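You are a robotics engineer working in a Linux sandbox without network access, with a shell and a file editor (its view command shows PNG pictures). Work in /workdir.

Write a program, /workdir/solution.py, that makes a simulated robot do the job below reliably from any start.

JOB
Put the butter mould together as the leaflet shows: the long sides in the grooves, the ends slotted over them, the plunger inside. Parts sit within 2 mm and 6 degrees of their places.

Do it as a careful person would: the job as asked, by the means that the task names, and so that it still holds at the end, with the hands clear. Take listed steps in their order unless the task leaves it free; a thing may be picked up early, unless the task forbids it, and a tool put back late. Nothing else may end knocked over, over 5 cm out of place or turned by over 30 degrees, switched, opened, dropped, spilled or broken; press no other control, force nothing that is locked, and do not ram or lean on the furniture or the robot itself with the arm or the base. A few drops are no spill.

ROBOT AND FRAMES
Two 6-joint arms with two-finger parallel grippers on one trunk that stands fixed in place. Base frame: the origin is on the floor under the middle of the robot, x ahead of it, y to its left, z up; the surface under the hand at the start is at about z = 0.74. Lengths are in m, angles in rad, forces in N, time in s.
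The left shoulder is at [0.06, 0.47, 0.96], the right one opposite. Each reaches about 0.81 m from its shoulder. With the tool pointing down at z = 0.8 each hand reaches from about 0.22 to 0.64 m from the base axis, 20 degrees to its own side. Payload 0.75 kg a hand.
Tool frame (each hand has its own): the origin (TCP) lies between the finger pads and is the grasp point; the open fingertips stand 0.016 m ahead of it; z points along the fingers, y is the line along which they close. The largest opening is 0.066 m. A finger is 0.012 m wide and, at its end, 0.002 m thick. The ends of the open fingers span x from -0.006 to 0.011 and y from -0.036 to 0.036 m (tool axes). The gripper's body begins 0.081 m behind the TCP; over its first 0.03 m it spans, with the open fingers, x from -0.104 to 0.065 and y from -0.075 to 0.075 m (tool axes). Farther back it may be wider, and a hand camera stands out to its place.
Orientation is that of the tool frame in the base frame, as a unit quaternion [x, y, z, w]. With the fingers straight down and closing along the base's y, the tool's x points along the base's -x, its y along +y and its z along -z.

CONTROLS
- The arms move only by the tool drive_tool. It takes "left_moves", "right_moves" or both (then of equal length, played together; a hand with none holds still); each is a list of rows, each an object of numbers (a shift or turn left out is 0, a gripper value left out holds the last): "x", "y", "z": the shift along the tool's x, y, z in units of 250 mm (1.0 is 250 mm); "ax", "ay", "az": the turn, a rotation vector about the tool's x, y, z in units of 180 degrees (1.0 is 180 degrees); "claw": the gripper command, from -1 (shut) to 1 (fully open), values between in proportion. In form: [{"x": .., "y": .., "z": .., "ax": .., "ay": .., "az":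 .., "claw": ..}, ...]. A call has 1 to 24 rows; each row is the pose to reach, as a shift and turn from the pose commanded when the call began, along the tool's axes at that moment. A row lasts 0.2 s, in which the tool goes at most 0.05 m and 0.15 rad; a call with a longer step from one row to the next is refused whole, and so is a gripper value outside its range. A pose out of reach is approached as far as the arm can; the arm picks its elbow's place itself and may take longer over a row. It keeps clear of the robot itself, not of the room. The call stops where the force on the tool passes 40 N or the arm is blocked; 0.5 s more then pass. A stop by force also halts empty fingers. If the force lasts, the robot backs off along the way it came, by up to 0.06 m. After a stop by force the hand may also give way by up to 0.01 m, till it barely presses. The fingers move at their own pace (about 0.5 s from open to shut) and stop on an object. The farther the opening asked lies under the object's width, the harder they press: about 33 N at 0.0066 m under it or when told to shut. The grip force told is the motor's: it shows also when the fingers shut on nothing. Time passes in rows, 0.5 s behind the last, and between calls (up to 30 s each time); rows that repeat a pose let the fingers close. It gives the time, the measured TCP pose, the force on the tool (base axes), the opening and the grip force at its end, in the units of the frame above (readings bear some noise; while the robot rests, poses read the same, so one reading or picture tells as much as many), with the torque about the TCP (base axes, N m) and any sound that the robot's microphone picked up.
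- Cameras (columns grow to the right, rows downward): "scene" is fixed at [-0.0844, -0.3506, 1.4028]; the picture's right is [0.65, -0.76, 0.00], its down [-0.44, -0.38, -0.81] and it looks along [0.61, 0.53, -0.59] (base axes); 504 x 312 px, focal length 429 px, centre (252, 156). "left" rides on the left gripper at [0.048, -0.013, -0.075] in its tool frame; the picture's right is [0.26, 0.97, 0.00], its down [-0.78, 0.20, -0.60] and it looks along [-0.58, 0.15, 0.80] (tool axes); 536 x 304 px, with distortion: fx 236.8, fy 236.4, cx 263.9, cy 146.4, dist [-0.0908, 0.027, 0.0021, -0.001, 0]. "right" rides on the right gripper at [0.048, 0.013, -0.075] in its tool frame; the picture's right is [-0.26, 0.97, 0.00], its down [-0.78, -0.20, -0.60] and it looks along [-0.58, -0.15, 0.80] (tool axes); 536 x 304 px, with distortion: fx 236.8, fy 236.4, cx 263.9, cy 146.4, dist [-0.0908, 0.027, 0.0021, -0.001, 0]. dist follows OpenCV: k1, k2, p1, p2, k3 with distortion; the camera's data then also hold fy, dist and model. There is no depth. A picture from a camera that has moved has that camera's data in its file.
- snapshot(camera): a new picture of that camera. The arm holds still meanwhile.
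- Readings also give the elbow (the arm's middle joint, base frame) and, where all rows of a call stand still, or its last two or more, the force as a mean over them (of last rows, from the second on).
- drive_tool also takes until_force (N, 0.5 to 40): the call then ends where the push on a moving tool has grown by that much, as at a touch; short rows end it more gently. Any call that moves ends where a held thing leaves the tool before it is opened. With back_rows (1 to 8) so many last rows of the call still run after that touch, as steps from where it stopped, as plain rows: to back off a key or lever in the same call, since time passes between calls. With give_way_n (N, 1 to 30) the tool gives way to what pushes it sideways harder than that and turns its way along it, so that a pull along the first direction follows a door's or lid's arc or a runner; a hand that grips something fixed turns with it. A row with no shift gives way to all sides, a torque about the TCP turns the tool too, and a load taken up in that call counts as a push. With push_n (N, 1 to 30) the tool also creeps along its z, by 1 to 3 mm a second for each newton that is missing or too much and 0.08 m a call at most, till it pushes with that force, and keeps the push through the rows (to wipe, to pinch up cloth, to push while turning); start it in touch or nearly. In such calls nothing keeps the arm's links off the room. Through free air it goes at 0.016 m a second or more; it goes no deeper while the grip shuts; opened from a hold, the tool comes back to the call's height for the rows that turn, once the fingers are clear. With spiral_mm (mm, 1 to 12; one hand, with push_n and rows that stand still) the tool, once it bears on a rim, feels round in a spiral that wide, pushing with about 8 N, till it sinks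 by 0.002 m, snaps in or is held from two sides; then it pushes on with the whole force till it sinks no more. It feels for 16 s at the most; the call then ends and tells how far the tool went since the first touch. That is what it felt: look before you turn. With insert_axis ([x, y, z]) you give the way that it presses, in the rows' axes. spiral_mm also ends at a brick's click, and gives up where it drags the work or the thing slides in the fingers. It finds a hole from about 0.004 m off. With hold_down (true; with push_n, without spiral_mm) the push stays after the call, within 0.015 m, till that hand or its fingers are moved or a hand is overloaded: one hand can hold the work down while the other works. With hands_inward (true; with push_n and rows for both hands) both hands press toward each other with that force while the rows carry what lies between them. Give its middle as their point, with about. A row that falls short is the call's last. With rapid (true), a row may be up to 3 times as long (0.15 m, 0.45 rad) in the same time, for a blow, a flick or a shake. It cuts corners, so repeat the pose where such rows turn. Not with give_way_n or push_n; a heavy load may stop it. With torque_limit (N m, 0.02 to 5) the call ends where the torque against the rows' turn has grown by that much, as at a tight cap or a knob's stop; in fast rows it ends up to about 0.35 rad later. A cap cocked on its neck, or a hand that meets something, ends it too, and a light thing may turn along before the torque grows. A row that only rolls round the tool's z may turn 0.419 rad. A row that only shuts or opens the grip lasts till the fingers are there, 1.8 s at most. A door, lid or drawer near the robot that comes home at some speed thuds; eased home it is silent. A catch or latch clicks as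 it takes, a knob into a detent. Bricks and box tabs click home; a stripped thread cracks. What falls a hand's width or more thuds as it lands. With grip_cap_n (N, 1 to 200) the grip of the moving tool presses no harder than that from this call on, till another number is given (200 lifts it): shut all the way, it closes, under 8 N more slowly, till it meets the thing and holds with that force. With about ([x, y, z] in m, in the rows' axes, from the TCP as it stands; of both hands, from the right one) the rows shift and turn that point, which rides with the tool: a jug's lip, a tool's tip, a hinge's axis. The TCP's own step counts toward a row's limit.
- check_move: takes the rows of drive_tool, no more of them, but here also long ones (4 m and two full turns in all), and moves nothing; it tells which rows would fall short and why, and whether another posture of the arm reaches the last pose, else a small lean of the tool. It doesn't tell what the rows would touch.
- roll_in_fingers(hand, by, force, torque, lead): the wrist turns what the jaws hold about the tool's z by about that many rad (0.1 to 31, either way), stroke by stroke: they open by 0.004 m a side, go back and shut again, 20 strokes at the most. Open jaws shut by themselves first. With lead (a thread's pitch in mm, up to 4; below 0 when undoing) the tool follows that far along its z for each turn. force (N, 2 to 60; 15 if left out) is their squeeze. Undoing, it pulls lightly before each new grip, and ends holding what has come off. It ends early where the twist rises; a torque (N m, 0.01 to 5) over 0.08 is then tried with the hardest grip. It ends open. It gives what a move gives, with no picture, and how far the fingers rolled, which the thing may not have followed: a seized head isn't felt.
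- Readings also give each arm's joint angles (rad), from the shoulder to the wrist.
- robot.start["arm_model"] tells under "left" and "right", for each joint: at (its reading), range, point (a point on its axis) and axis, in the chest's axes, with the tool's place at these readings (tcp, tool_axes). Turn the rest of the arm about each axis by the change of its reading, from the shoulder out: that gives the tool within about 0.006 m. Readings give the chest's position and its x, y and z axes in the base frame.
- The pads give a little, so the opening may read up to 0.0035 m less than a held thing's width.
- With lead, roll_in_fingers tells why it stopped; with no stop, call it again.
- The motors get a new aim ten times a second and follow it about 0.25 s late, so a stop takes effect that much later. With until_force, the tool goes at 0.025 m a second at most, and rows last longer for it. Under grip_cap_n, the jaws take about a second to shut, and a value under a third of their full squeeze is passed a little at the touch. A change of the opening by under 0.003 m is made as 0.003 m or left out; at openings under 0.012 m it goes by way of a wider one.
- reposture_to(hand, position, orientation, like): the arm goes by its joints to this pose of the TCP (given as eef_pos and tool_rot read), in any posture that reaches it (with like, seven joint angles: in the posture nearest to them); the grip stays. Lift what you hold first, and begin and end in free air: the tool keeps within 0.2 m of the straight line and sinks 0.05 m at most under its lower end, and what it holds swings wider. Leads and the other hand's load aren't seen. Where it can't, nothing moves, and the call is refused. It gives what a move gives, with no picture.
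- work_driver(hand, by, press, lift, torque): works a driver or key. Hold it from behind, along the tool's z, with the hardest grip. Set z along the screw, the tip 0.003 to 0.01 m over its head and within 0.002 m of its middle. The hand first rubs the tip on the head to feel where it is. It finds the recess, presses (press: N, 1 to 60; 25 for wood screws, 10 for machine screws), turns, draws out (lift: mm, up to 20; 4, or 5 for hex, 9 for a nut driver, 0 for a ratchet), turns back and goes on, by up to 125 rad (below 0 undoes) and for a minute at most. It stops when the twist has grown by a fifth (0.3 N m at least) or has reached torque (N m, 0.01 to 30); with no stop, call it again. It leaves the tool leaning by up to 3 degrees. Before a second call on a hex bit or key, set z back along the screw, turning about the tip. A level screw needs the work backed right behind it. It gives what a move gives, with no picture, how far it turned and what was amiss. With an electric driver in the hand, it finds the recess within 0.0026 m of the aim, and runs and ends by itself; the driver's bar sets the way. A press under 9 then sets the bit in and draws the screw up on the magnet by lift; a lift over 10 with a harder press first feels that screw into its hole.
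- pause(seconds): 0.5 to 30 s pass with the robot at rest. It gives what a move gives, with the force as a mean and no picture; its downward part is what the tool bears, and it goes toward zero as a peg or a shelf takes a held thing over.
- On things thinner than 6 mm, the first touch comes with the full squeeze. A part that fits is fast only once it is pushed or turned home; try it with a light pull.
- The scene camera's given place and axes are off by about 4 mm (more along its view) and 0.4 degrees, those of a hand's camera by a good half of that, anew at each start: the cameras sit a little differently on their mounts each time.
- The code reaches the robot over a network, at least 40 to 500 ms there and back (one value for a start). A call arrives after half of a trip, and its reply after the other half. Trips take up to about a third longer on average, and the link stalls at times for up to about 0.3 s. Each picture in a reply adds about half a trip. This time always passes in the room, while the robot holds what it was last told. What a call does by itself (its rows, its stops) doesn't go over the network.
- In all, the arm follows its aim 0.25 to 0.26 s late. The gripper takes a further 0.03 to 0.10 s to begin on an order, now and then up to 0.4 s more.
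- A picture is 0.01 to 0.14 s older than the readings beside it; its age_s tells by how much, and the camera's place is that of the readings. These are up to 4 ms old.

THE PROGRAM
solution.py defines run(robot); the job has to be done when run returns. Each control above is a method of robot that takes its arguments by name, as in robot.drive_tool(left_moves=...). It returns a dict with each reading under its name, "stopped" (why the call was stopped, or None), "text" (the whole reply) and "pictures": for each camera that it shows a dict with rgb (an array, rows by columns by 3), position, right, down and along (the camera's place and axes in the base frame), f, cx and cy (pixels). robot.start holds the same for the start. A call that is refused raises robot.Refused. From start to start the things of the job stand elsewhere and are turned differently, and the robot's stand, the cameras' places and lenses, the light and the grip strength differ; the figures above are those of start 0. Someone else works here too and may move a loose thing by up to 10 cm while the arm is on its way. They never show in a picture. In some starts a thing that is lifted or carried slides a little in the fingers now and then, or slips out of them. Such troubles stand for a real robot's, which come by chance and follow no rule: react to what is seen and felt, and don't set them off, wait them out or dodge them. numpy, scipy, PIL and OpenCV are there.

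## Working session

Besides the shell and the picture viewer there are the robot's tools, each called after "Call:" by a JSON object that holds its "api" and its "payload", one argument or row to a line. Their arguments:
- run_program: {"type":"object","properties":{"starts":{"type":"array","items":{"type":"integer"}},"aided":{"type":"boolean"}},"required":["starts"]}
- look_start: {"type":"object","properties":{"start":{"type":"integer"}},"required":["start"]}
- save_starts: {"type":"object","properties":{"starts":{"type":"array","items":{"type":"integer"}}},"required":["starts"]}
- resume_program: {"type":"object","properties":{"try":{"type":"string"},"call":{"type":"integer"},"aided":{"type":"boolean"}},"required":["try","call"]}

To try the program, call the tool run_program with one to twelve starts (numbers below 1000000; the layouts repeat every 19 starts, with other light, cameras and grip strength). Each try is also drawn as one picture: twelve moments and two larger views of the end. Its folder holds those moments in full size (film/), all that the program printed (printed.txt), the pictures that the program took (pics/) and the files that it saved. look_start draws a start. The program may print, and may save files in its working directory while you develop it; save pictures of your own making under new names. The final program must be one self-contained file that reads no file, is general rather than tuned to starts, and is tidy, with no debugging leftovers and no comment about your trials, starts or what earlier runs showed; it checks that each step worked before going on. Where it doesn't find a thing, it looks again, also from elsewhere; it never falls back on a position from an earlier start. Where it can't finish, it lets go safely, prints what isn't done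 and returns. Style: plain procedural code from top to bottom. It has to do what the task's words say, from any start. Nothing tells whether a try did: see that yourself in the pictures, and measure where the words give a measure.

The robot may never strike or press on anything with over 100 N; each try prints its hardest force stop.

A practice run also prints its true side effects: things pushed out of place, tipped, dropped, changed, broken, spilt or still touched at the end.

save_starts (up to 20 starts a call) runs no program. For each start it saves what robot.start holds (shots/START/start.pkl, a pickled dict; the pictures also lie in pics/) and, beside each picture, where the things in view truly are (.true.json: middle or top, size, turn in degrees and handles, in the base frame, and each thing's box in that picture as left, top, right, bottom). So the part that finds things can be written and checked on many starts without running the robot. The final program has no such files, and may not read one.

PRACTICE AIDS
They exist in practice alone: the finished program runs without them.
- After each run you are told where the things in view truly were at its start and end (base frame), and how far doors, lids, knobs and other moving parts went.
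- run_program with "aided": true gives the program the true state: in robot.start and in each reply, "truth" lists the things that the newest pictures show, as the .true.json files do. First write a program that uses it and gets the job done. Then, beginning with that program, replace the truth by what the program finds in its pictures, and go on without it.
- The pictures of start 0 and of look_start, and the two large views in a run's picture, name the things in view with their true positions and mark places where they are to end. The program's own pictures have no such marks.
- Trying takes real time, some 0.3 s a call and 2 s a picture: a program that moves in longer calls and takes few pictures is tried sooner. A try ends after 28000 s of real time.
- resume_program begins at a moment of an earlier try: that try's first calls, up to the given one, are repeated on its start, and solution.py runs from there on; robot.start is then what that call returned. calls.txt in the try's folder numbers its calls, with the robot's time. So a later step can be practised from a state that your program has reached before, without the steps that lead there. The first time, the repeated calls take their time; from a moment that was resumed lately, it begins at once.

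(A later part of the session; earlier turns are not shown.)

```bash
cd /workdir; cat src/p4* src/p5*
```

```text
# ---------------------------------------------------------------- handling the parts

GRIPS = {"long": shift(20 * MM, 0, LONG_HEIGHT - 18 * MM), "end": shift(z=END_HEIGHT - 18 * MM),
         "plunger": shift(z=71 * MM)}
WIDTHS = {"long": THICK, "end": THICK, "plunger": 28 * MM}
# Where the base or a draining block is held to draw it: middle, width and gripping height of the strip between a
# groove and the outer side, or of the long side that stands in that groove.
HANDLES = {"base": (53.3 * MM, 28.5 * MM, 33 * MM), "block": (41.8 * MM, 16.5 * MM, 29 * MM),
           "long": (GROOVE_Y, THICK, 57 * MM)}
ACROSS = turn("z", np.pi / 2)


def put_on(cell, name, holder, pose):
    """Notes that the part is at this pose now, on that holder."""
    if holder in cell["arms"]:
        pose = inv(true_camera(cell["arms"][holder])) @ pose
    elif holder:
        pose = inv(pose_of(cell, holder)) @ pose
    cell["things"][name].update(on=holder, pose=pose)


def grip_on(cell, arm, name):
    """The tool's pose in the frame of the part that it holds."""
    return inv(true_mount(arm) @ cell["things"][name]["pose"])


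def clearance(cell, name, pose):
    """How far the thing would be from all else on the table at this pose."""
    own = carry(pose, shape_of(cell, name)["points"][::5])[:, :2]
    rest = np.vstack([carry(pose_of(cell, other), shape_of(cell, other)["points"][::5])[:, :2]
                      for other in things_on(cell, None) if other != name])
    return norm(own[:, None] - rest, axis=2).min()


def plan_grip(arm, pose, grip, most=36 * DEG, rise=30 * MM):
    """The tool's pose in the part's frame, leaning along the part as little as the arm's reach allows; or None."""
    for lean in np.arange(0, most + DEG, 3 * DEG):
        tool = inv(pose) @ facing(arm, pose) @ grip @ POINT_DOWN @ turn("y", -lean)
        if reaches(arm, pose @ tool, rise):
            return tool
    return None


def plan_part_grip(arm, kind, pose, most=36 * DEG):
    """The plunger's round knob can be taken from any side, but best with the fingers in line with its plate."""
    if kind != "plunger":
        return plan_grip(arm, pose, GRIPS[kind], most)
    x, y, _ = SHOULDER[arm["hand"]] - pose[:3, 3]
    for swivel, limit in ((ACROSS, min(most, 9 * DEG)), (turn("z", np.arctan2(y, x) - yaw_of(pose)), most)):
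        grip = plan_grip(arm, pose @ swivel, GRIPS[kind], limit)
        if grip is not None:
            return swivel @ grip
    return None


def close_in(cell, arm, name, grip, opening, sideways=1.5 * MM):
    """Brings the open hand down to the grip on a thing on the table, measuring the thing again on the way."""
    planned = pose_of(cell, name)
    travel(arm, shift(z=65 * MM) @ planned @ grip, opening)
    for attempt in range(12):
        if not sight(cell, arm, take_view(arm), name) or apart(pose_of(cell, name), planned)[0] > 12 * MM:
            raise RuntimeError(f"the {name} has moved")
        target = pose_of(cell, name) @ grip
        off = to_vector(inv(target) @ true_tool(arm)) / (1 + 0.1 * attempt)
        if norm(off[:3]) < 2 * MM and abs(off[1]) < sideways and norm(off[3:]) < 1.2 * DEG:
            return
        settle(arm, target, 60 * MM)
    raise RuntimeError(f"the hand didn't get to its place at the {name}")


def let_go(arm, opening):
    relax(arm)
    set_fingers(arm, opening)
    move(arm, true_tool(arm, "goal") @ shift(z=-55 * MM), step=10 * MM)


def holds(cell, arm, name):
    return abs(arm["opening"] - WIDTHS[cell["things"][name]["kind"]]) < 4 * MM


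def check_hold(cell, arm, view, name, fresh=False):
    """Measures the part in the fingers if the grip is fresh or the part has slid. Tells whether it was seen."""
    if not holds(cell, arm, name):
        raise RuntimeError(f"the {name} isn't in the fingers")
    spread = (spread_of(MM, MM, MM, 0.7 * DEG, DEG, 0.7 * DEG) if fresh else
              spread_of(0.3 * MM, 0.5 * MM, 0.3 * MM, 0.5 * DEG, 0.2 * DEG, 0.5 * DEG))
    fit = measure_part(cell, arm, view, name, spread, [shift(z=z * MM) for z in range(-4, 21, 4)],
                       grip_on(cell, arm, name))
    seen = fit["match"] > 0.55 and fit["support"] > 15
    if seen and (fresh or fit["slid"]):
        cell["things"][name]["pose"] = fit["pose"]
    return seen


def pick_up(cell, arm, name, grip):
    """Takes the part with the tool at this pose in its frame, lifts it, and measures how it sits in the fingers."""
    thing = cell["things"][name]
    holder, width = thing["on"] or name, WIDTHS[thing["kind"]]
    close_in(cell, arm, holder, (thing["pose"] if thing["on"] else np.eye(4)) @ grip, width + 26 * MM)
    in_tool = inv(true_tool(arm)) @ pose_of(cell, name)
    in_tool = shift(y=-carry(in_tool, grip[:3, 3])[1]) @ in_tool
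    set_fingers(arm, 0)
    if not holds(cell, arm, name):
        raise RuntimeError(f"the fingers missed the {name}")
    put_on(cell, name, arm["hand"], true_tool(arm) @ in_tool)
    move(arm, shift(z=40 * MM) @ true_tool(arm, "goal"), step=8 * MM)
    if check_hold(cell, arm, take_view(arm), name, fresh=True) and thing["kind"] != "plunger":
        centre_fingers(arm, carry(thing["pose"], grip_on(cell, arm, name)[:3, 3] * [1, 0, 1]))


def drag(cell, arm, name, fits, farthest, widest_turn):
    """Takes hold of the base or a draining block and draws it, as little as will do, to where fits(pose)."""
    pose, kind = pose_of(cell, name), cell["things"][name]["kind"]
    side = np.sign(pose[:2, 1] @ (SHOULDER[arm["hand"]] - pose[:3, 3])[:2])
    if kind == "base" and any(side * cell["things"][part]["pose"][1, 3] > 0.02 for part in things_on(cell, name)):
        kind = "long"
    middle, width, height = HANDLES[kind]
    handle = shift(y=middle * side)
    grips = (plan_grip(arm, pose @ handle, shift(along, 0, height), most)
             for along, most in ((0, 0), (20 * MM, 0), (30 * MM, 36 * DEG)))
    grip = next((handle @ grip for grip in grips if grip is not None), None)
    x, y, _ = SHOULDER[arm["hand"]] - pose[:3, 3]
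    room = min(clearance(cell, name, pose) - 2 * MM, 25 * MM)
    moves = [(far, way, twist) for far in np.arange(0, farthest + MM, 10 * MM) for way in np.arange(-60, 61, 20) * DEG
             for twist in np.arange(-widest_turn, widest_turn + DEG, 5 * DEG)]
    for far, way, twist in sorted(moves, key=lambda move: move[0] + 0.002 * abs(move[1]) + 0.1 * abs(move[2])):
        step = far * np.array([np.cos(np.arctan2(y, x) + way), np.sin(np.arctan2(y, x) + way)])
        path = [shift(*step * share) @ pose @ turn("z", twist * share) for share in (0.25, 0.5, 0.75, 1)]
        if grip is not None and fits(path[-1]) and min(clearance(cell, name, spot) for spot in path) > room:
            break
    else:
        raise RuntimeError(f"the {name} can't be brought within reach")
    opening = width + (26 * MM if kind == "long" else 7 * MM)
    close_in(cell, arm, name, grip, opening)
    set_fingers(arm, 0)
    if abs(arm["opening"] - width) > 4 * MM:
        raise RuntimeError(f"the fingers missed the {name}")
    held = inv(true_tool(arm)) @ pose_of(cell, name)
    move(arm, path[-1] @ inv(pose) @ true_tool(arm, "goal"), step=8 * MM)
    pose = true_tool(arm) @ held
    cell["things"][name]["pose"] = on_table(*pose[:2, 3], yaw_of(pose))
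    loosen(arm, name, 5 * MM, 2 * DEG)
    let_go(arm, opening)


def free_spot(cell, arm, name):
    """The roomiest spot where the arm can stand its part and the left hand can take it straight down."""
    grip, again = grip_on(cell, arm, name), GRIPS[cell["things"][name]["kind"]] @ POINT_DOWN
    spots = []
    for x in np.arange(0.30, 0.47, 0.02):
        for y in np.arange(-0.1, 0.7, 0.025):
            heading = np.arctan2(SHOULDER[arm["hand"]][1] - y, SHOULDER[arm["hand"]][0] - x)
            for swing in (0, 0.6, -0.6):
                spot = on_table(x, y, heading + swing - yaw_of(grip))
                if reaches(arm, spot @ grip, 0.06) and reaches(cell["arms"]["left"], spot @ again, 0.1):
                    effort = 0.01 * abs(swing) + 0.02 * norm((spot - true_tool(arm))[:2, 3])
                    spots.append((min(clearance(cell, name, spot), 0.08) - effort, spot))
    if not spots:
        raise RuntimeError(f"there is no spot to stand the {name} on")
    return max(spots, key=lambda item: item[0])[1]


def stand_aside(cell, arm, name):
    """Stands the held part on the table and lets go of it."""
    spot = free_spot(cell, arm, name)
    park(other_arm(cell, arm))
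    travel(arm, shift(z=40 * MM) @ spot @ grip_on(cell, arm, name))
    check_hold(cell, arm, take_view(arm), name)
    settle(arm, shift(z=5 * MM) @ spot @ grip_on(cell, arm, name))
    move(arm, shift(z=-10 * MM) @ true_tool(arm, "goal"), step=2 * MM)
    pose = pose_of(cell, name)
    put_on(cell, name, None, on_table(*pose[:2, 3], yaw_of(pose)))
    let_go(arm, WIDTHS[cell["things"][name]["kind"]] + 30 * MM)


def take(cell, name):
    """Picks the part up with a hand that reaches it; if none does, draws its draining block nearer."""
    thing, arm = cell["things"][name], cell["arms"]["left"]
    kind, holder = thing["kind"], thing["on"] or name
    locate(cell, holder)
    pose = pose_of(cell, name)
    if plan_part_grip(arm, kind, shift(y=-10 * MM) @ pose, 18 * DEG) is None and pose[1, 3] < 0.05:
        arm = cell["arms"]["right"]
    view = look_at(cell, arm, holder)
    on_block = cell["things"][holder]["kind"] == "block"
    if on_block:
        fit = measure_part(cell, arm, view, name, spread_of(MM, MM, 0.5 * MM, DEG, 0.3 * DEG, 0.5 * DEG),
                           [shift(x * MM) for x in range(-18, 19, 6)])
        if fit["slid"] and fit["match"] > 0.75:
            thing["pose"] = thing["pose"] @ shift((inv(pose_of(cell, name)) @ true_camera(arm) @ fit["pose"])[0, 3])
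    grip = plan_part_grip(arm, kind, pose_of(cell, name))
    if grip is not None:
        pick_up(cell, arm, name, grip)
    elif on_block:
        drag(cell, arm, holder, lambda spot: plan_part_grip(arm, kind, spot @ thing["pose"], 30 * DEG) is not None,
             40 * MM, 20 * DEG)


def sits_well(cell, name):
    """Whether the left hand holds the part deep enough, with the fingers nearly straight down on it."""
    thing = cell["things"][name]
    if thing["on"] != "left":
        return False
    grip = grip_on(cell, cell["arms"]["left"], name)
    return grip[2, 2] < -np.cos(25 * DEG) and grip[2, 3] < GRIPS[thing["kind"]][2, 3] + 15 * MM


def fetch(cell, name):
    """Gets the part into the left hand, by way of the table if the first grip won't do."""
    for _ in range(8):
        arm = cell["arms"].get(cell["things"][name]["on"])
        if sits_well(cell, name):
            return
        if arm is None:
            take(cell, name)
        else:
            stand_aside(cell, arm, name)
    raise RuntimeError(f"the {name} is out of reach")


# ---------------------------------------------------------------- putting the mould together

PLACES = {"long": [shift(0, side * GROOVE_Y, BASE_TOP - GROOVE_DEPTH) for side in (1, -1)],
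          "end": [shift(side * NOTCH_X, 0, BASE_TOP) @ ACROSS for side in (1, -1)],
          "plunger": [shift(z=BASE_TOP)]}
# How far above its place a part meets what it goes into, and below which height it is caught in there.
MOUTHS = {"long": GROOVE_DEPTH, "end": 53 * MM, "plunger": 53 * MM}
CAUGHT = {"long": 3.5 * MM, "end": 22 * MM, "plunger": 40 * MM}
# How far a part may be out of line before it is lowered: along it, across it, and turned.
ALLOWED = {"long": np.array([0.6 * MM, 0.35 * MM, 0.25 * DEG]), "end": np.array([0.6 * MM, 0.5 * MM, 0.4 * DEG]),
           "plunger": np.array([0.4 * MM, 0.6 * MM, 0.4 * DEG])}
# Small changes of aim, for one attempt after the other.
NUDGES = 0.5 * MM * np.array([(0, 0), (0, 0), (1, 1), (-1, -1), (1, -1), (-1, 1), (0, 2), (0, -2)])


def base_in_reach(arm, pose, spare=0.0):
    """Whether the arm reaches all the places straight down, with the base at this pose."""
    away = pose[:3, 3] - SHOULDER[arm["hand"]]
    pose = shift(*spare * away[:2] / norm(away[:2])) @ pose
    return all(reaches(arm, facing(arm, pose @ place) @ GRIPS[kind] @ POINT_DOWN, MOUTHS[kind] + 45 * MM)
               for kind in PLACES for place in PLACES[kind])


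def bring_base(cell):
    """Finds the base, and draws it nearer if the left hand can't work all over it."""
    left = cell["arms"]["left"]
    locate(cell, "base")
    for _ in range(4):
        look_at(cell, left, "base")
        if base_in_reach(left, pose_of(cell, "base"), 4 * MM):
            return
        for name in things_on(cell, "left"):
            stand_aside(cell, left, name)
        drag(cell, left, "base", lambda pose: base_in_reach(left, pose, 20 * MM), 0.25, 0)
    raise RuntimeError("the base is out of reach")


def misplacement(place, pose):
    """The shift and turn of a part from its place; both ways round are alike."""
    pose = inv(place) @ pose
    return to_vector(pose if pose[0, 0] > 0 else pose @ HALF_TURN)


def fitted(cell, kind):
    return [name for name in things_on(cell, "base") if cell["things"][name]["kind"] == kind]


def place_of(cell, name):
    thing = cell["things"][name]
    return min(PLACES[thing["kind"]], key=lambda place: norm(place[:2, 3] - thing["pose"][:2, 3]))


def held_off_place(cell, name, place):
    return misplacement(pose_of(cell, "base") @ place, pose_of(cell, name))


def measure_work(cell, name):
    """Measures the base and the part in the left hand in one picture."""
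    arm, expected = cell["arms"]["left"], pose_of(cell, "base")
    view = take_view(arm)
    check_hold(cell, arm, view, name)
    if not sight(cell, arm, view, "base") or apart(pose_of(cell, "base"), expected)[0] > 15 * MM:
        raise RuntimeError("the base has moved")


def mouth_of(cell, name, place):
    """The place, moved to suit the parts already on the base, and turned the way the left hand gets at it."""
    def middle(kind):
        return np.mean([cell["things"][part]["pose"][:2, 3] for part in fitted(cell, kind)], axis=0)

    kind, base = cell["things"][name]["kind"], pose_of(cell, "base")
    if kind != "long":
        place = shift(middle("long" if kind == "end" else "end")[0], middle("long")[1]) @ place
    tool = base @ place @ grip_on(cell, cell["arms"]["left"], name)
    return place if tool[:2, 0] @ (SHOULDER["left"] - tool[:3, 3])[:2] > 0 else place @ HALF_TURN


def tool_over(cell, name, mouth, height):
    """Where the left tool has to be for its part to stand so high over the mouth."""
    rise = shift(z=MOUTHS[cell["things"][name]["kind"]] + height)
    return pose_of(cell, "base") @ mouth @ rise @ grip_on(cell, cell["arms"]["left"], name)


def line_up(cell, name, mouth):
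    """Brings the held part to rest just over its mouth, again and again till it is well in line."""
    kind = cell["things"][name]["kind"]

    def in_line(slack):
        off = held_off_place(cell, name, mouth)
        return (abs(off[[0, 1, 5]]) < slack * ALLOWED[kind]).all() and norm(off[3:5]) < slack * DEG

    for count in range(12):
        settle(cell["arms"]["left"], tool_over(cell, name, mouth, 2.5 * MM))
        if count == 0 or in_line(1.4 + 0.17 * count):
            measure_work(cell, name)
            say("HOVER", count, held_off_place(cell, name, mouth) / np.repeat([MM, DEG], 3))
            if in_line(1 + 0.12 * count):
                return


def lower_in(cell, name, mouth):
    """Lowers the held part in short steps till it is held up. Gives how high over its place it is then."""
    arm = cell["arms"]["left"]
    height = aim = held_off_place(cell, name, mouth)[2]
    while height - aim < 3.5 * MM and aim > -3 * MM:
        move(arm, shift(z=-4 * MM) @ true_tool(arm, "goal"), step=2.1 * MM)
        height, aim = held_off_place(cell, name, mouth)[2], aim - 4 * MM
        say("DOWN %.1f" % (aim / MM), held_off_place(cell, name, mouth) / np.repeat([MM, DEG], 3))
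    loosen(arm, "base", 2 * MM, 0.5 * DEG)
    if height > CAUGHT[cell["things"][name]["kind"]]:
        relax(arm)
        measure_work(cell, name)
        height = held_off_place(cell, name, mouth)[2]
    return height


def fit_in(cell, name, place):
    """Puts the part that the left hand holds into its place."""
    arm, kind, mouth = cell["arms"]["left"], cell["things"][name]["kind"], mouth_of(cell, name, place)
    park(cell["arms"]["right"])
    for back, height, go in ((60 * MM, 70 * MM, travel), (50 * MM, 20 * MM, settle)):
        tool = tool_over(cell, name, mouth, height)
        go(arm, shift(*back * tool[:2, 0]) @ tool)
        measure_work(cell, name)
    for nudge in NUDGES:
        if not sits_well(cell, name) or not reaches(arm, tool_over(cell, name, mouth, 25 * MM)):
            stand_aside(cell, arm, name)
            raise RuntimeError(f"the {name} can't be put in with this grip")
        line_up(cell, name, mouth @ shift(*nudge))
        height = lower_in(cell, name, mouth)
        say("SEAT", name, "%.1f" % (height / MM))
        if height < CAUGHT[kind]:
            put_on(cell, name, "base", pose_of(cell, "base") @ place @ shift(*held_off_place(cell, name, place)[:2]))
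            let_go(arm, WIDTHS[kind] + 20 * MM)
            return
        move(arm, shift(z=MOUTHS[kind] + 20 * MM - height) @ true_tool(arm, "goal"), step=5 * MM)
        measure_work(cell, name)
    raise RuntimeError(f"the {name} didn't go in")


def inspect(cell):
    """Measures the parts against the base from two sides, and notes where on it they are."""
    arm, names = cell["arms"]["left"], things_on(cell, "base")
    found = {name: [] for name in names}
    for swing in (-45 * DEG, 45 * DEG, 0):
        if swing == 0 and all(found.values()):
            break
        view = view_from_above(cell, arm, pose_of(cell, "base")[:3, 3] + [0, 0, 0.04], 0.21, swing)
        if not sight(cell, arm, view, "base"):
            raise RuntimeError("the base has moved")
        base = inv(true_camera(arm)) @ pose_of(cell, "base")
        parts = [(SHAPES[cell["things"][name]["kind"]], base @ cell["things"][name]["pose"]) for name in names]
        base = fit_edges(view, base_shape([]), base, spread_of(MM, MM, 0.1 * MM, 0.05 * DEG, 0.05 * DEG, DEG), parts,
                         (4, 4, 3, 2.5))["pose"]
        for name in names:
            height = misplacement(place_of(cell, name), cell["things"][name]["pose"])[2]
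            rises = np.arange(0, CAUGHT[cell["things"][name]["kind"]] + 4 * MM, 6 * MM) - height
            fit = measure_part(cell, arm, view, name, spread_of(1.5 * MM, 1.5 * MM, 0.3 * MM, 0.3 * DEG, 0.2 * DEG, DEG),
                               [shift(z=rise) for rise in rises])
            off = misplacement(base @ place_of(cell, name), fit["pose"])
            say("VIEW", name, "%.2f" % fit["match"], off / np.repeat([MM, DEG], 3))
            if fit["match"] > 0.55:
                found[name].append((off, inv(fit["spread"])))
    for name, fits in found.items():
        if not fits:
            raise SystemError(f"the {name} isn't in its place")
        off = np.linalg.solve(sum(weight for _, weight in fits), sum(weight @ off for off, weight in fits))
        seated = off[2] < 2 * MM
        cell["things"][name]["pose"] = place_of(cell, name) @ shift(*off[:2], 0 if seated else off[2])
        say("INSPECT", name, off / np.repeat([MM, DEG], 3), fmt(cell["things"][name]["pose"]))


def off_place(cell, name):
    return misplacement(place_of(cell, name), cell["things"][name]["pose"])[:3]


def true_up(cell, name):
    """Pinches an end right at its place and presses it down. This also centres the long sides and the plunger."""
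    arm, place, height = cell["arms"]["left"], place_of(cell, name), off_place(cell, name)[2]
    grip = plan_grip(arm, pose_of(cell, "base") @ place, shift(z=END_HEIGHT + height + 4 * MM))
    if grip is None:
        raise RuntimeError(f"the {name} is out of reach")
    say("NOTE true up", name, off_place(cell, name) / MM)
    close_in(cell, arm, "base", place @ grip, THICK + 14 * MM, 0.3 * MM)
    set_fingers(arm, 0)
    if height:
        move(arm, shift(z=-height - 4 * MM) @ true_tool(arm, "goal"), step=1.5 * MM)
    cell["things"][name]["pose"] = place
    let_go(arm, THICK + 14 * MM)


def empty_places(cell):
    """The places still to be filled, in the leaflet's order."""
    return [(kind, place) for kind in PLACES for place in PLACES[kind]
            if not any(place_of(cell, name) is place for name in fitted(cell, kind))]


def next_part(cell, kind):
    """Of the loose parts of this kind, one that is off its draining block already, else the nearer one."""
    names = [name for name, thing in cell["things"].items() if thing["kind"] == kind and thing["on"] != "base"]
    for name in names:
        if cell["things"][name]["on"] != kind + " rack":
            return name
    locate(cell, kind + " rack")
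    return min(names, key=lambda name: min(norm(pose_of(cell, name)[:3, 3] - point) for point in SHOULDER.values()))


def assemble(cell):
    """Takes one step after the other, each followed by an inspection, till all the parts sit well."""
    bring_base(cell)
    for _ in range(14):
        parts = things_on(cell, "base")
        if parts and not things_on(cell, "left"):
            inspect(cell)
        high = [name for name in parts if off_place(cell, name)[2] > MM]
        if high and high[0] in fitted(cell, "end"):
            true_up(cell, high[0])
        elif high:
            say("NOTE high", high[0])
            take(cell, high[0])
        elif empty_places(cell):
            kind, place = empty_places(cell)[0]
            name = next_part(cell, kind)
            fetch(cell, name)
            fit_in(cell, name, place)
        elif max(norm(off_place(cell, name)) for name in parts) > (1.2 + 0.15 * cell["pinches"]) * MM:
            cell["pinches"] += 1
            true_up(cell, max(fitted(cell, "end"), key=lambda name: abs(cell["things"][name]["pose"][0, 3])))
        else:
            return
    raise RuntimeError("the parts don't sit well yet")


def recover(cell):
    """Notes what the hands have lost, frees the empty ones, and lifts both clear."""
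    reply = cell["robot"].pause(seconds=1)
    for arm in cell["arms"].values():
        take_readings(arm, reply)
        for name in things_on(cell, arm["hand"]):
            if not holds(cell, arm, name):
                cell["things"][name].update(on=None, pose=None)
                raise SystemError("dropped " + name)
        if not things_on(cell, arm["hand"]):
            set_fingers(arm, min(arm["opening"] + 8 * MM, WIDEST))
        relax(arm)
        move(arm, raised(true_tool(arm), TRAVEL_Z))
        renew_aim(arm)


def run(robot):
    cell = {"robot": robot, "things": make_things(), "arms": {hand: make_arm(robot, hand) for hand in SHOULDER},
            "pinches": 0}
    survey(cell, ["base", "long rack", "end rack", "plunger"])
    for _ in range(6):
        try:
            assemble(cell)
            break
        except (RuntimeError, robot.Refused) as trouble:
            print(trouble); say("TROUBLE", trouble)
            recover(cell)
    park(cell["arms"]["left"])
```

```bash
cd /workdir; cat dev/dbg.py; cat dev/sum.py; cat dev/ov.py; cat dev/t_track.py; diff dev/p2x.py src/p2.py
```

```text
# ======== development hooks
import pickle, time, traceback, os
np.set_printoptions(linewidth=200, suppress=True, precision=2)
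DBG = {"n": 0, "calls": 0, "log": [], "fits": [], "cell": None, "t0": time.process_time()}
def fmt(pose):
    v = to_vector(pose); return "[%.1f %.1f %.1f | %.2f %.2f %.2f]" % (*v[:3] / MM, *v[3:] / DEG)
_out = open("dbg.txt", "w")
def say(*a): print("c%d p%d" % (DBG["calls"], DBG["n"]), *a, flush=True, file=_out)
class Spy:
    def __init__(s, r): s.r = r; s.start = r.start; s.Refused = r.Refused
    def __getattr__(s, k):
        def f(**a):
            DBG["calls"] += 1
            o = getattr(s.r, k)(**a)
            DBG["reply"] = o
            if k == "snapshot":
                DBG["n"] += 1; DBG["truth"] = o.get("truth")
            elif o.get("stopped"): say("STOP", o["stopped"], o["left_eef_pos"], o["right_eef_pos"])
            return o
        return f
_make_view = make_view
def make_view(picture):
    v = _make_view(picture)
    DBG["log"].append({"n": DBG["n"], "call": DBG["calls"], "picture": picture, "fits": [], "truth": DBG.get("truth")}); DBG["view"] = v
    return v
_hide = hide_fingers
def hide_fingers(view, tool, opening):
    DBG["log"][-1]["fingers"] = (tool, opening); _hide(view, tool, opening)
_fit_edges = fit_edges
def fit_edges(view, shape, guess, spread, others, *a, **k):
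    f = _fit_edges(view, shape, guess, spread, others, *a, **k)
    small = lambda s: {k: (v.astype(np.float32) if k != "stuff" else v) for k, v in s.items()}
    DBG["log"][-1]["fits"].append(dict(shape=small(shape), guess=guess, spread=spread, a=a, k=k, fit=f,
                                       others=[({"boxes": s["boxes"], "stuff": s["stuff"]}, p) for s, p in others]))
    return f
_sight = sight
def sight(cell, arm, view, name):
    before = cell["things"][name]["pose"]; n = len(DBG["log"][-1]["fits"])
    ok = _sight(cell, arm, view, name); F = DBG["log"][-1]["fits"][n:]; f = max((x["fit"] for x in F), key=lambda f: f.get("merit", 0))
    DBG["log"][-1]["fits"][n:] = [x for x in F if x["fit"] is f]
    say("sight", arm["hand"], name, "ok" if ok else "FAILED", "fits", len(F), "m%.2f s%.0f z%.1f" % (f["match"], f["support"], f.get("surprise", 0)),
        "moved", fmt(inv(before) @ cell["things"][name]["pose"]))
    return ok
_measure_part = measure_part
def measure_part(cell, arm, view, name, *a):
    g = inv(true_camera(arm)) @ pose_of(cell, name); n = len(DBG["log"][-1]["fits"]); f = _measure_part(cell, arm, view, name, *a)
    F = DBG["log"][-1]["fits"]; stay = F[n]["fit"]; F[n:] = [x for x in F[n:] if x["fit"]["pose"] is f["pose"]][:1]
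    say("part", name, "SLID(%.2f/%.0f)" % (stay["match"], stay["support"]) if f["slid"] else "ok", "m%.2f s%.0f" % (f["match"], f["support"]), "moved", fmt(inv(g) @ f["pose"]), truth_error(cell, name))
    return f
NAMES = {"long": "long mould side", "end": "short mould end", "plunger": "butter mould plunger", "base": "butter mould base"}
def truth_error(cell, name):
    kind = cell["things"][name]["kind"]; T = DBG.get("truth") or []
    if isinstance(T, dict): T = T.get("things", [])
    c = carry(pose_of(cell, name), np.array([0, 0, {"long": .03, "end": .0263, "plunger": .043, "base": .011}[kind]]))
    T = [t for t in T if t["name"] == NAMES[kind]]
    if not T: return ""
    t = min(T, key=lambda t: norm(t["centre"] - c)); return "true-est %s tilt %s" % (np.round((t["centre"] - c) / MM), t.get("tilt"))
_make_arm = make_arm
def make_arm(robot, hand):
    DBG[hand] = _make_arm(robot, hand); return DBG[hand]
_run = run
def run(robot):
    try: _run(Spy(robot))
    finally:
        for h in ("left", "right"):
            if h in DBG: e = DBG[h]["errors"]; say(h, "offsets", e[OFFSET] / DEG, "mount", e[MOUNT] / np.repeat([MM, DEG], 3))
        print("cpu %.0f s, pictures %d" % (time.process_time() - DBG["t0"], DBG["n"]))
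        pickle.dump(DBG["log"], open("log.pkl", "wb"))
# checkpoints: runs/X/state.pkl = list of (calls, label, args, cell)
import copy
DBG["states"] = []
def checkpoint(cell, label, *args):
    c = copy.deepcopy({k: ({h: {a: b for a, b in arm.items() if a != "robot"} for h, arm in v.items()} if k == "arms" else v) for k, v in cell.items() if k != "robot"})
    DBG["states"].append((DBG["calls"], label, args, c)); say("CHECKPOINT", label, *[a for a in args if isinstance(a, str)])
    pickle.dump(DBG["states"], open("state.pkl", "wb"))
def restore(robot, rundir, call):
    _, label, args, cell = [s for s in pickle.load(open("/workdir/runs/%s/state.pkl" % rundir, "rb")) if s[0] == call][0]
    cell["robot"] = robot; DBG["calls"] = call
    for h, arm in cell["arms"].items(): arm["robot"] = robot; DBG[h] = arm
    return cell, args
def _mark(name):
    old = globals()[name]
    def new(cell, *a): checkpoint(cell, name, *a); return old(cell, *a)
    globals()[name] = new
for _n in ("fetch", "fit_in", "recover", "inspect"):
    if _n in globals(): _mark(_n)
"sum.py runprefix : one block per try"
import sys,glob,re
for d in sorted(glob.glob('/workdir/runs/%s_start*'%sys.argv[1]),key=lambda d:int(d.split('start')[1])):
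    L=open(d+'/dbg.txt').read().splitlines();out=[];last={}
    for l in L:
        w=l.split()
        if w[2]=='SEAT': out.append(w[3][0]+w[-1])
        if w[2] in('TROUBLE','STOP','NOTE'): out.append('<%s %s>'%(w[0],' '.join(w[3:])[:70]))
        if 'SLID' in l: out.append('s%s'%w[1])
        if w[2]=='INSPECT': m=re.findall(r'\[(.*?)\]',l); v=[float(x) for x in m[0].split()]; last[' '.join(l.split('INSPECT')[1].split('[')[0].split())]=v
    err=[l for l in open(d+'/printed.txt').read().splitlines() if 'Error' in l]
    print(d.split('/')[-1],L[-1].split()[0],' '.join(out),'|',' '.join('%s(%.1f,%.1f)'%(k[0],v[0],v[1]) for k,v in last.items()),err[-1:] or '')
"ov.py rundir cols scale n... : pictures with fitted edges (n = picture number, a-b ranges; r suffix raw)"
import sys,pickle
exec(open('/workdir/src/p1.py').read()+open('/workdir/src/p2.py').read())
from PIL import Image
def overlay(e,k=1,raw=False):
    v=make_view(e['picture'])
    if 'fingers' in e: hide_fingers(v,*e['fingers'])
    lin=v['linear']**(1/2.2)*np.array([112,126,98.]);im=np.clip(lin*1.1,0,255).astype(np.uint8)
    if not raw: im[~v['valid']]=im[~v['valid']]//2+np.array([0,0,50],np.uint8)
    im=cv2.resize(im,None,fx=k,fy=k,interpolation=cv2.INTER_CUBIC)
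    for f in ([] if raw else e['fits']):
        P=f['fit']['pose'];sh=f['shape'];ch,change,w=visible_edges(v,sh,P,f['others'])
        if not len(ch): continue
        pts=carry(P,sh['points'][ch]);px=project(v,pts);n,_=edge_normals(v,pts,sh['tangents'][ch]@P[:3,:3].T)
        off,clear=match_edges(v,px,n,change,2.5)
        for p,o,c,ww in zip(px,off,clear,w):
            col=(0,255,255) if c>.3 and abs(o)<1 else (255,0,0) if c>.3 else (255,0,255)
            q=((p+.5)*k-.5).round().astype(int);im[q[1]:q[1]+1+(k>1.4),q[0]:q[0]+1+(k>1.4)]=col
    cv2.putText(im,'p%d c%d '%(e['n'],e['call'])+' '.join('%.2f'%f['fit']['match'] for f in e['fits']),(4,16),0,.5,(255,255,0),1,cv2.LINE_AA)
    return cv2.resize(im,(int(600*k),int(336*k))) if im.shape[1]!=int(600*k) else im
if __name__=='__main__':
    L={e['n']:e for e in pickle.load(open(sys.argv[1]+'/log.pkl','rb'))};cols=int(sys.argv[2]);k=float(sys.argv[3]);ims=[]
    for a in sys.argv[4:]:
        raw=a.endswith('r');a=a.rstrip('r').split('-')
        ims+=[overlay(L[n],k,raw) for n in range(int(a[0]),int(a[-1])+1) if n in L]
    ims=[cv2.resize(i,ims[0].shape[1::-1]) for i in ims]
    while len(ims)%cols: ims.append(ims[0]*0)
    Image.fromarray(np.vstack([np.hstack(ims[i:i+cols]) for i in range(0,len(ims),cols)])).save('/workdir/dev/z1.png')
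import sys,pickle,re
exec(open('/workdir/src/p1.py').read()+open('/workdir/dev/p2x.py').read())
np.set_printoptions(linewidth=200,suppress=True,precision=1)
def about(grip,S):
    A=np.kron(np.eye(2),grip[:3,:3]);A[:3,3:]=np.cross(grip[:3,3],grip[:3,:3].T).T
    return A@S@A.T
def held(d):
    for e in pickle.load(open(d+'/log.pkl','rb')):
        for f in e['fits']:
            b=f['shape']['boxes'];k=[k for k in('long','end','plunger') if b.shape==SHAPES[k]['boxes'].shape and abs(b-SHAPES[k]['boxes']).max()<1e-5]
            if k and not f['k'] and 'fingers' in e and abs(e['fingers'][1]-(.028 if k[0]=='plunger' else .01))<.004: yield e,f,k[0];break
T=spread_of(.3*MM,.3*MM,.3*MM,.3*DEG,.2*DEG,.3*DEG);Lo=T+spread_of(1.5*MM,0,4*MM,.5*DEG,3*DEG,.3*DEG)
if __name__=='__main__':
  for d in sys.argv[1:]:
    txt=open(d+'/dbg.txt').read();last=-99;lastk=None;rows=[];cnt=0
    for e,f,k in held(d):
        new=e['n']-last>2 or k!=lastk;last=e['n'];lastk=k
        if new:
            if rows: print(' '.join(rows))
            cur=f['fit']['pose'];rows=[];cnt=0;tool=e['fingers'][0]
            g=inv(tool)@cur;g=g@POINT_DOWN;g=g if g[0,0]>0 else g@HALF_TURN
            rows.append('%s p%d %s roll/yaw %s:'%(d[5:8]+d[14:],e['n'],k,to_vector(g)[[3,5]]/DEG))
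        cnt+=1
        if cnt>9: continue
        v=make_view(e['picture']);hide_fingers(v,*e['fingers']);grip=inv(cur)@tool
        t=fit_edges(v,SHAPES[k],cur,about(grip,T),f['others'],(4,4,3,2.5));s='%.0f'%(100*t['even'])
        if t['even']<.87:
            b=max((fit_edges(v,SHAPES[k],cur@grip@shift(z=z*MM)@inv(grip),about(grip,Lo),f['others']) for z in(-4,0,4,8,12,16)),key=lambda r:r['even'])
            o=to_vector(inv(grip)@inv(cur)@b['pose']@grip);s+='>%.0f(p%d %.0f,%.0f,%.1fd)'%(100*b['even'],e['n'],o[0]/MM,o[2]/MM,o[4]/DEG)
            if b['even']>t['even']+.15 and b['even']>.75: cur=b['pose'];s+='!'
        rows.append(s)
    print(' '.join(rows))
192c192
<                 return {"pose": guess, "support": 0.0, "match": 0.0, "even": 0.0, "spread": spread}
---
>                 return {"pose": guess, "support": 0.0, "match": 0.0, "spread": spread}
209d208
<     # The edges of each direction count nearly alike in the match, for the short ones alone fix a board lengthwise.
211,212d209
<     direction = abs(shape["tangents"][chosen]).argmax(1)
<     even = outline / (np.bincount(direction, outline)[direction] + EVEN)
214c211
<             "match": (outline * (agrees > 0)).sum() / outline.sum(), "even": (even * (agrees > 0)).sum() / even.sum()}
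---
>             "match": (outline * (agrees > 0)).sum() / outline.sum()}
295,296d291
< 
< EVEN=5
```

View /workdir/start0/pics/000_scene.png

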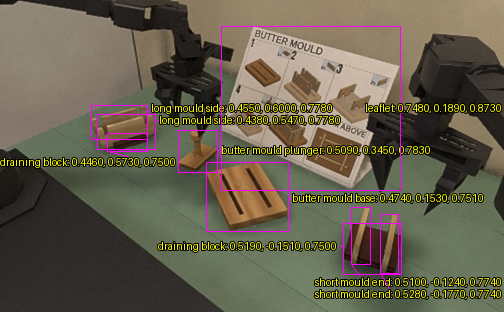

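```bash
cd /workdir; python dev/sum.py 019; python dev/sum.py 020; grep -n "HOVER\|DOWN\|SEAT" runs/020_start5/dbg.txt | cut -c1-110 | tail -75
```

```text
019_start0 c284 l5.3 l-1.5 l0.9 e6.4 e5.3 e29.6 e13.0 <c208 the base has moved> <c220 the base has moved> <c232 the base has moved> <c246 the base has moved> <c260 the base has moved> <c274 the base has moved> | l(-0.3,-0.3) l(0.1,-0.3) 
019_start1 c282 l1.0 l0.6 e-0.5 e1.5 <c218 the plunger has moved> p1.6 | l(0.4,-0.2) l(-0.4,0.3) e(-0.6,-1.3) e(-0.2,-0.4) p(1.7,0.5) 
019_start2 c246 l1.5 l0.1 e0.4 e0.6 p3.4 | l(0.2,-0.7) l(0.5,-0.3) e(-0.5,-1.1) e(-0.7,-0.7) p(1.7,-1.0) 
019_start3 c223 l-0.4 l0.3 e34.7 e14.5 <c163 the base has moved> <c173 the base has moved> <c183 the base has moved> <c193 the base has moved> <c203 the base has moved> <c213 the base has moved> | l(0.5,-0.4) l(-0.2,-0.6) 
019_start4 c183 <c11 the base has moved> l0.7 l0.3 <c133 the base has moved> <c143 the base has moved> <c153 the base has moved> <c163 the base has moved> <c173 the base has moved> | l(0.1,-0.3) l(0.2,-0.1) 
019_start5 c237 l0.1 l0.7 <c93 the end rack has moved> <c116 the end rack isn't where it was> <c149 the end rack wasn't found> <c170 the end rack has moved> <c193 the end rack isn't where it was> <c226 the end rack wasn't found> | l(-0.7,-0.5) l(-0.8,-0.0) 
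020_start0 c475 l-0.2 l2.5 sp24 sp25 sp25 <c73 high long 1> l0.1 sp33 sp34 sp39 e0.2 sp49 sp55 e1.5 sp65 sp71 sp72 p1.6 sp76 <c259 high plunger> sp80 sp82 sp83 p1.4 sp89 sp90 <c307 high plunger> sp94 sp98 p2.3 sp101 <c347 high plunger> <c354 the fingers missed the plunger> sp106 sp106 sp107 <c369 high plunger> <c376 the fingers missed the plunger> sp112 sp112 <c391 high plunger> <c398 the fingers missed the plunger> sp118 sp118 <c413 high plunger> <c420 the fingers missed the plunger> sp125 <c435 high plunger> <c442 the fingers missed the plunger> sp130 sp131 <c457 high plunger> <c464 the fingers missed the plunger> | l(0.0,-0.0) l(-0.4,0.6) e(0.8,-0.3) e(0.1,0.8) p(0.6,0.4) 
020_start3 c369 sp7 sp8 l6.0 l6.7 l6.6 l-0.2 sp39 sp42 sp45 sp46 l16.7 sp49 sp52 sp54 l17.0 sp60 sp62 l12.2 sp70 sp71 l10.5 sp76 l10.4 l12.2 sp92 sp94 l13.1 l17.1 <c287 the long 2 didn't go in> <c303 stopped in row 6 (left hand): the force on the tool passed its limit a> <c303 the left arm was stopped: stopped in row 6 (left hand): the force on t> sp105 <c317 stopped in row 4 (left hand): the force on the tool passed its limit a> <c317 the left arm was stopped: stopped in row 4 (left hand): the force on t> <c331 stopped in row 3 (left hand): the force on the tool passed its limit a> <c331 the left arm was stopped: stopped in row 3 (left hand): the force on t> sp109 <c345 stopped in row 4 (left hand): the force on the tool passed its limit a> <c345 the left arm was stopped: stopped in row 4 (left hand): the force on t> sp111 <c359 stopped in row 3 (left hand): the force on the tool passed its limit a> <c359 the left arm was stopped: stopped in row 3 (left hand): the force on t> | l(-0.7,-0.1) 
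020_start4 c415 sp11 l1.2 sp14 l-0.4 sp23 sp23 sp24 e26.0 e-1.2 e0.5 sp65 sp72 sp73 sp74 sp76 sp77 p15.2 sp78 sp78 sp79 sp79 <c277 high plunger> <c292 the fingers missed the plunger> sp88 sp89 sp89 sp89 <c307 high plunger> <c314 the fingers missed the plunger> sp94 sp94 sp95 sp95 sp95 <c329 high plunger> <c336 stopped in row 12 (left hand): the force on the tool passed its limit > <c336 the left arm was stopped: stopped in row 12 (left hand): the force on > sp100 sp100 sp101 <c351 high plunger> <c360 the fingers missed the plunger> sp107 sp108 sp108 sp108 <c375 high plunger> <c382 the fingers missed the plunger> sp113 sp114 sp114 <c397 high plunger> <c404 the fingers missed the plunger> | l(0.3,1.4) l(-0.2,-0.9) e(-0.2,1.1) e(1.1,0.1) p(-11.3,-4.0) 
020_start5 c579 sp7 sp10 l5.5 sp18 sp23 l8.1 sp30 l8.2 sp32 sp33 sp34 sp35 sp36 l8.8 sp38 l7.1 l6.5 l6.8 l-0.4 sp61 l8.7 l1.5 sp85 sp85 sp99 sp100 e27.2 sp103 e25.9 sp107 e0.8 e0.7 sp131 sp132 sp133 p1.3 sp136 sp137 <c451 high plunger> <c458 the fingers missed the plunger> sp142 sp143 <c473 high plunger> <c480 the fingers missed the plunger> sp149 <c495 high plunger> <c502 the fingers missed the plunger> sp154 sp155 sp155 <c517 high plunger> <c524 the fingers missed the plunger> sp161 <c539 high plunger> <c546 the fingers missed the plunger> sp166 sp167 <c561 high plunger> <c568 the fingers missed the plunger> | l(-1.1,-0.2) l(-0.6,0.6) e(0.5,0.8) e(0.1,0.8) p(-0.7,1.1) 
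020_start11 c755 l1.1 sp14 sp15 l-0.3 sp29 sp30 sp30 sp36 e26.7 e26.3 e26.1 sp58 e26.6 e30.7 e27.7 e27.5 sp90 sp93 e27.2 <c313 the end 2 didn't go in> sp106 e26.8 sp108 e35.0 sp123 e27.8 e27.7 e27.7 sp137 sp138 e55.1 e41.4 sp150 e27.1 <c484 the end 2 didn't go in> sp158 e37.2 e-0.8 sp167 sp168 e0.9 sp186 sp186 sp187 <c623 true up end 1 [0.11 0.69 2.09]> sp198 sp199 sp206 sp207 sp208 sp209 <c677 the base has moved> sp212 sp213 sp214 <c695 the base has moved> <c711 the base isn't where it was> <c745 the base isn't where it was> | l(-0.4,0.3) l(0.5,0.4) e(0.7,-0.2) e(-0.6,-0.5) 
020_start17 c640 <c11 the base has moved> l1.6 sp19 l0.3 sp29 sp30 sp30 e26.3 e26.4 e26.4 e26.9 sp69 e22.1 e26.2 e27.3 e-0.3 e27.5 sp108 e33.6 e49.5 e23.4 e-1.2 sp127 sp132 sp133 sp134 sp135 sp137 p49.4 sp141 sp142 sp144 sp145 sp146 sp147 sp148 sp149 p46.9 sp152 p24.3 sp153 sp154 sp154 <c530 high plunger> <c539 the fingers missed the plunger> sp160 sp160 sp161 <c554 high plunger> <c561 the fingers missed the plunger> sp166 sp166 sp167 sp167 sp167 <c576 high plunger> <c583 the fingers missed the plunger> sp172 sp173 sp173 <c598 high plunger> <c605 the fingers missed the plunger> sp178 sp179 sp179 sp179 <c620 high plunger> <c629 the fingers missed the plunger> | l(0.5,1.0) l(-0.2,0.3) e(0.3,-1.0) e(0.5,-1.1) p(-0.0,6.9) 
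279:c294 p101 DOWN 46.8 [ 0.01  0.09 47.68 -0.04 -0.05 -0.21]
280:c295 p101 DOWN 42.8 [ 0.67  0.12 43.57 -0.05 -0.04 -0.22]
281:c296 p101 DOWN 38.8 [-0.24  0.21 39.16 -0.08  0.08 -0.23]
282:c297 p101 DOWN 34.8 [-0.1   0.26 34.55 -0.09  0.09 -0.24]
283:c298 p101 DOWN 30.8 [-0.32  0.17 31.63 -0.1   0.09 -0.25]
284:c299 p101 DOWN 26.8 [-0.33  0.38 28.42 -0.1   0.1  -0.26]
285:c300 p101 DOWN 22.8 [-0.61 -0.04 27.22 -0.1   0.1  -0.26]
288:c302 p102 SEAT end 2 27.2
293:c306 p104 HOVER 0 [ 0.03 -0.31 55.33 -0.1   0.27 -0.04]
294:c307 p104 DOWN 51.3 [-0.7   0.07 52.53 -0.14  0.24  0.02]
295:c308 p104 DOWN 47.3 [ 0.06  0.03 47.01 -0.12  0.14  0.  ]
296:c309 p104 DOWN 43.3 [ 0.68  0.15 43.39 -0.1   0.03 -0.  ]
297:c310 p104 DOWN 39.3 [ 1.    0.14 39.07 -0.06 -0.19 -0.01]
298:c311 p104 DOWN 35.3 [ 0.69  0.16 36.26 -0.11  0.04 -0.02]
299:c312 p104 DOWN 31.3 [-0.06  0.31 31.55 -0.12  0.05 -0.03]
300:c313 p104 DOWN 27.3 [-0.08  0.52 27.83 -0.12  0.06 -0.04]
301:c314 p104 DOWN 23.3 [-1.19  0.86 26.23 -0.09  0.42 -0.05]
302:c315 p104 DOWN 19.3 [-1.45  0.77 26.03 -0.12  0.54 -0.05]
305:c317 p105 SEAT end 2 25.9
310:c321 p107 HOVER 0 [ 1.63  0.05 55.33 -0.1  -1.73 -0.06]
313:c324 p108 HOVER 2 [-0.44 -0.97 55.61  0.04  0.17  0.18]
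316:c327 p109 HOVER 4 [ 0.57 -0.51 55.65  0.36 -0.09  0.09]
317:c328 p109 DOWN 51.7 [ 0.49  0.5  52.47  0.39 -0.18  0.1 ]
318:c329 p109 DOWN 47.7 [ 0.59  0.44 48.87  0.35 -0.06  0.09]
319:c330 p109 DOWN 43.7 [ 0.62  0.45 44.26  0.34 -0.05  0.08]
320:c331 p109 DOWN 39.7 [ 1.    0.59 39.25  0.35 -0.15  0.07]
321:c332 p109 DOWN 35.7 [ 0.89  0.76 35.84  0.35 -0.14  0.06]
322:c333 p109 DOWN 31.7 [ 1.25  0.56 31.74  0.42  0.01  0.04]
323:c334 p109 DOWN 27.7 [ 0.94  0.9  28.23  0.33 -0.12  0.04]
324:c335 p109 DOWN 23.7 [ 0.4  -0.25 25.73  0.3  -0.    0.03]
325:c336 p109 DOWN 19.7 [ 1.04 -0.55 20.01  0.32 -0.1   0.13]
326:c337 p109 DOWN 15.7 [ 0.52 -0.62 16.5   0.29  0.02  0.12]
327:c338 p109 DOWN 11.7 [ 0.51 -0.72 12.59  0.28  0.03  0.11]
328:c339 p109 DOWN 7.7 [ 0.12 -0.64  8.78  0.27  0.03  0.1 ]
329:c340 p109 DOWN 3.7 [ 0.37 -0.53  4.98  0.24  0.16  0.09]
330:c341 p109 DOWN -0.3 [ 0.42 -0.52  1.86  0.27  0.05  0.21]
331:c342 p109 DOWN -4.3 [-0.18 -0.55  0.76  0.35  0.19  0.2 ]
332:c342 p109 SEAT end 2 0.8
369:c386 p123 HOVER 0 [ 2.41  1.59 53.6   0.45 -0.21 -0.26]
372:c388 p124 HOVER 1 [ 0.41 -0.34 55.81  0.02 -0.04 -0.05]
373:c389 p124 DOWN 51.8 [-0.31  0.43 52.55  0.09 -0.02  0.08]
374:c390 p124 DOWN 47.8 [-0.28  0.25 48.43  0.1  -0.02  0.07]
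375:c391 p124 DOWN 43.8 [ 0.13  0.55 43.41  0.03 -0.26 -0.05]
376:c392 p124 DOWN 39.8 [-0.35  0.82 40.49  0.1  -0.01 -0.06]
377:c393 p124 DOWN 35.8 [-0.01  0.34 35.97  0.1  -0.   -0.07]
378:c394 p124 DOWN 31.8 [-0.32  0.7  31.86  0.02 -0.14  0.04]
379:c395 p124 DOWN 27.8 [ 0.    0.92 27.83  0.13 -0.11  0.03]
380:c396 p124 DOWN 23.8 [-1.07  1.07 24.21  0.2   0.14 -0.09]
381:c397 p124 DOWN 19.8 [-0.16  0.65 19.6   0.   -0.01 -0.1 ]
382:c398 p124 DOWN 15.8 [-0.84  0.83 15.88  0.09  0.13 -0.11]
383:c399 p124 DOWN 11.8 [-1.19  0.83 11.56  0.09  0.13 -0.12]
384:c400 p124 DOWN 7.8 [-0.37  0.52  8.04  0.1   0.14  0.12]
385:c401 p124 DOWN 3.8 [-0.75  0.94  3.82  0.1   0.14  0.11]
386:c402 p124 DOWN -0.2 [-0.49  0.74  0.81  0.1   0.14  0.1 ]
387:c403 p124 DOWN -4.2 [-0.72  0.84  0.7   0.22  0.16 -0.03]
388:c403 p124 SEAT end 1 0.7
424:c425 p133 HOVER 0 [-0.39 -2.82 55.65 -1.54 -0.35 -0.53]
427:c427 p134 HOVER 1 [ 1.05  0.1  56.97 -0.04  0.01 -0.22]
430:c429 p135 HOVER 2 [-0.14 -0.34 54.89 -0.09  0.1   0.24]
431:c430 p135 DOWN 50.9 [-0.35 -0.22 51.09 -0.1   0.14  0.27]
432:c431 p135 DOWN 46.9 [-0.55 -0.19 47.46 -0.12  0.26  0.26]
433:c432 p135 DOWN 42.9 [-0.55 -0.77 43.55 -0.1   0.15  0.25]
434:c433 p135 DOWN 38.9 [-0.93 -0.2  39.33 -0.1   0.16  0.23]
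435:c434 p135 DOWN 34.9 [-0.89 -0.41 35.71 -0.1   0.17  0.22]
436:c435 p135 DOWN 30.9 [-1.31 -0.59 31.08 -0.11  0.18  0.21]
437:c436 p135 DOWN 26.9 [-1.2  -0.15 26.86 -0.11  0.19  0.19]
438:c437 p135 DOWN 22.9 [-1.43 -0.78 23.34 -0.11  0.2   0.18]
439:c438 p135 DOWN 18.9 [-1.18 -0.18 18.92 -0.11  0.21  0.17]
440:c439 p135 DOWN 14.9 [-1.39 -0.59 15.4  -0.11  0.22  0.16]
441:c440 p135 DOWN 10.9 [-1.67  0.16 10.36 -0.14  0.34  0.25]
442:c441 p135 DOWN 6.9 [-1.64  0.17  6.34 -0.    0.26  0.13]
443:c442 p135 DOWN 2.9 [-1.85 -0.23  2.62 -0.    0.27  0.12]
444:c443 p135 DOWN -1.1 [-1.75 -1.47  1.41 -0.36  0.31  0.23]
445:c444 p135 DOWN -5.1 [-1.7  -1.71  1.32 -0.48  0.29  0.23]
446:c444 p135 SEAT plunger 1.3
```

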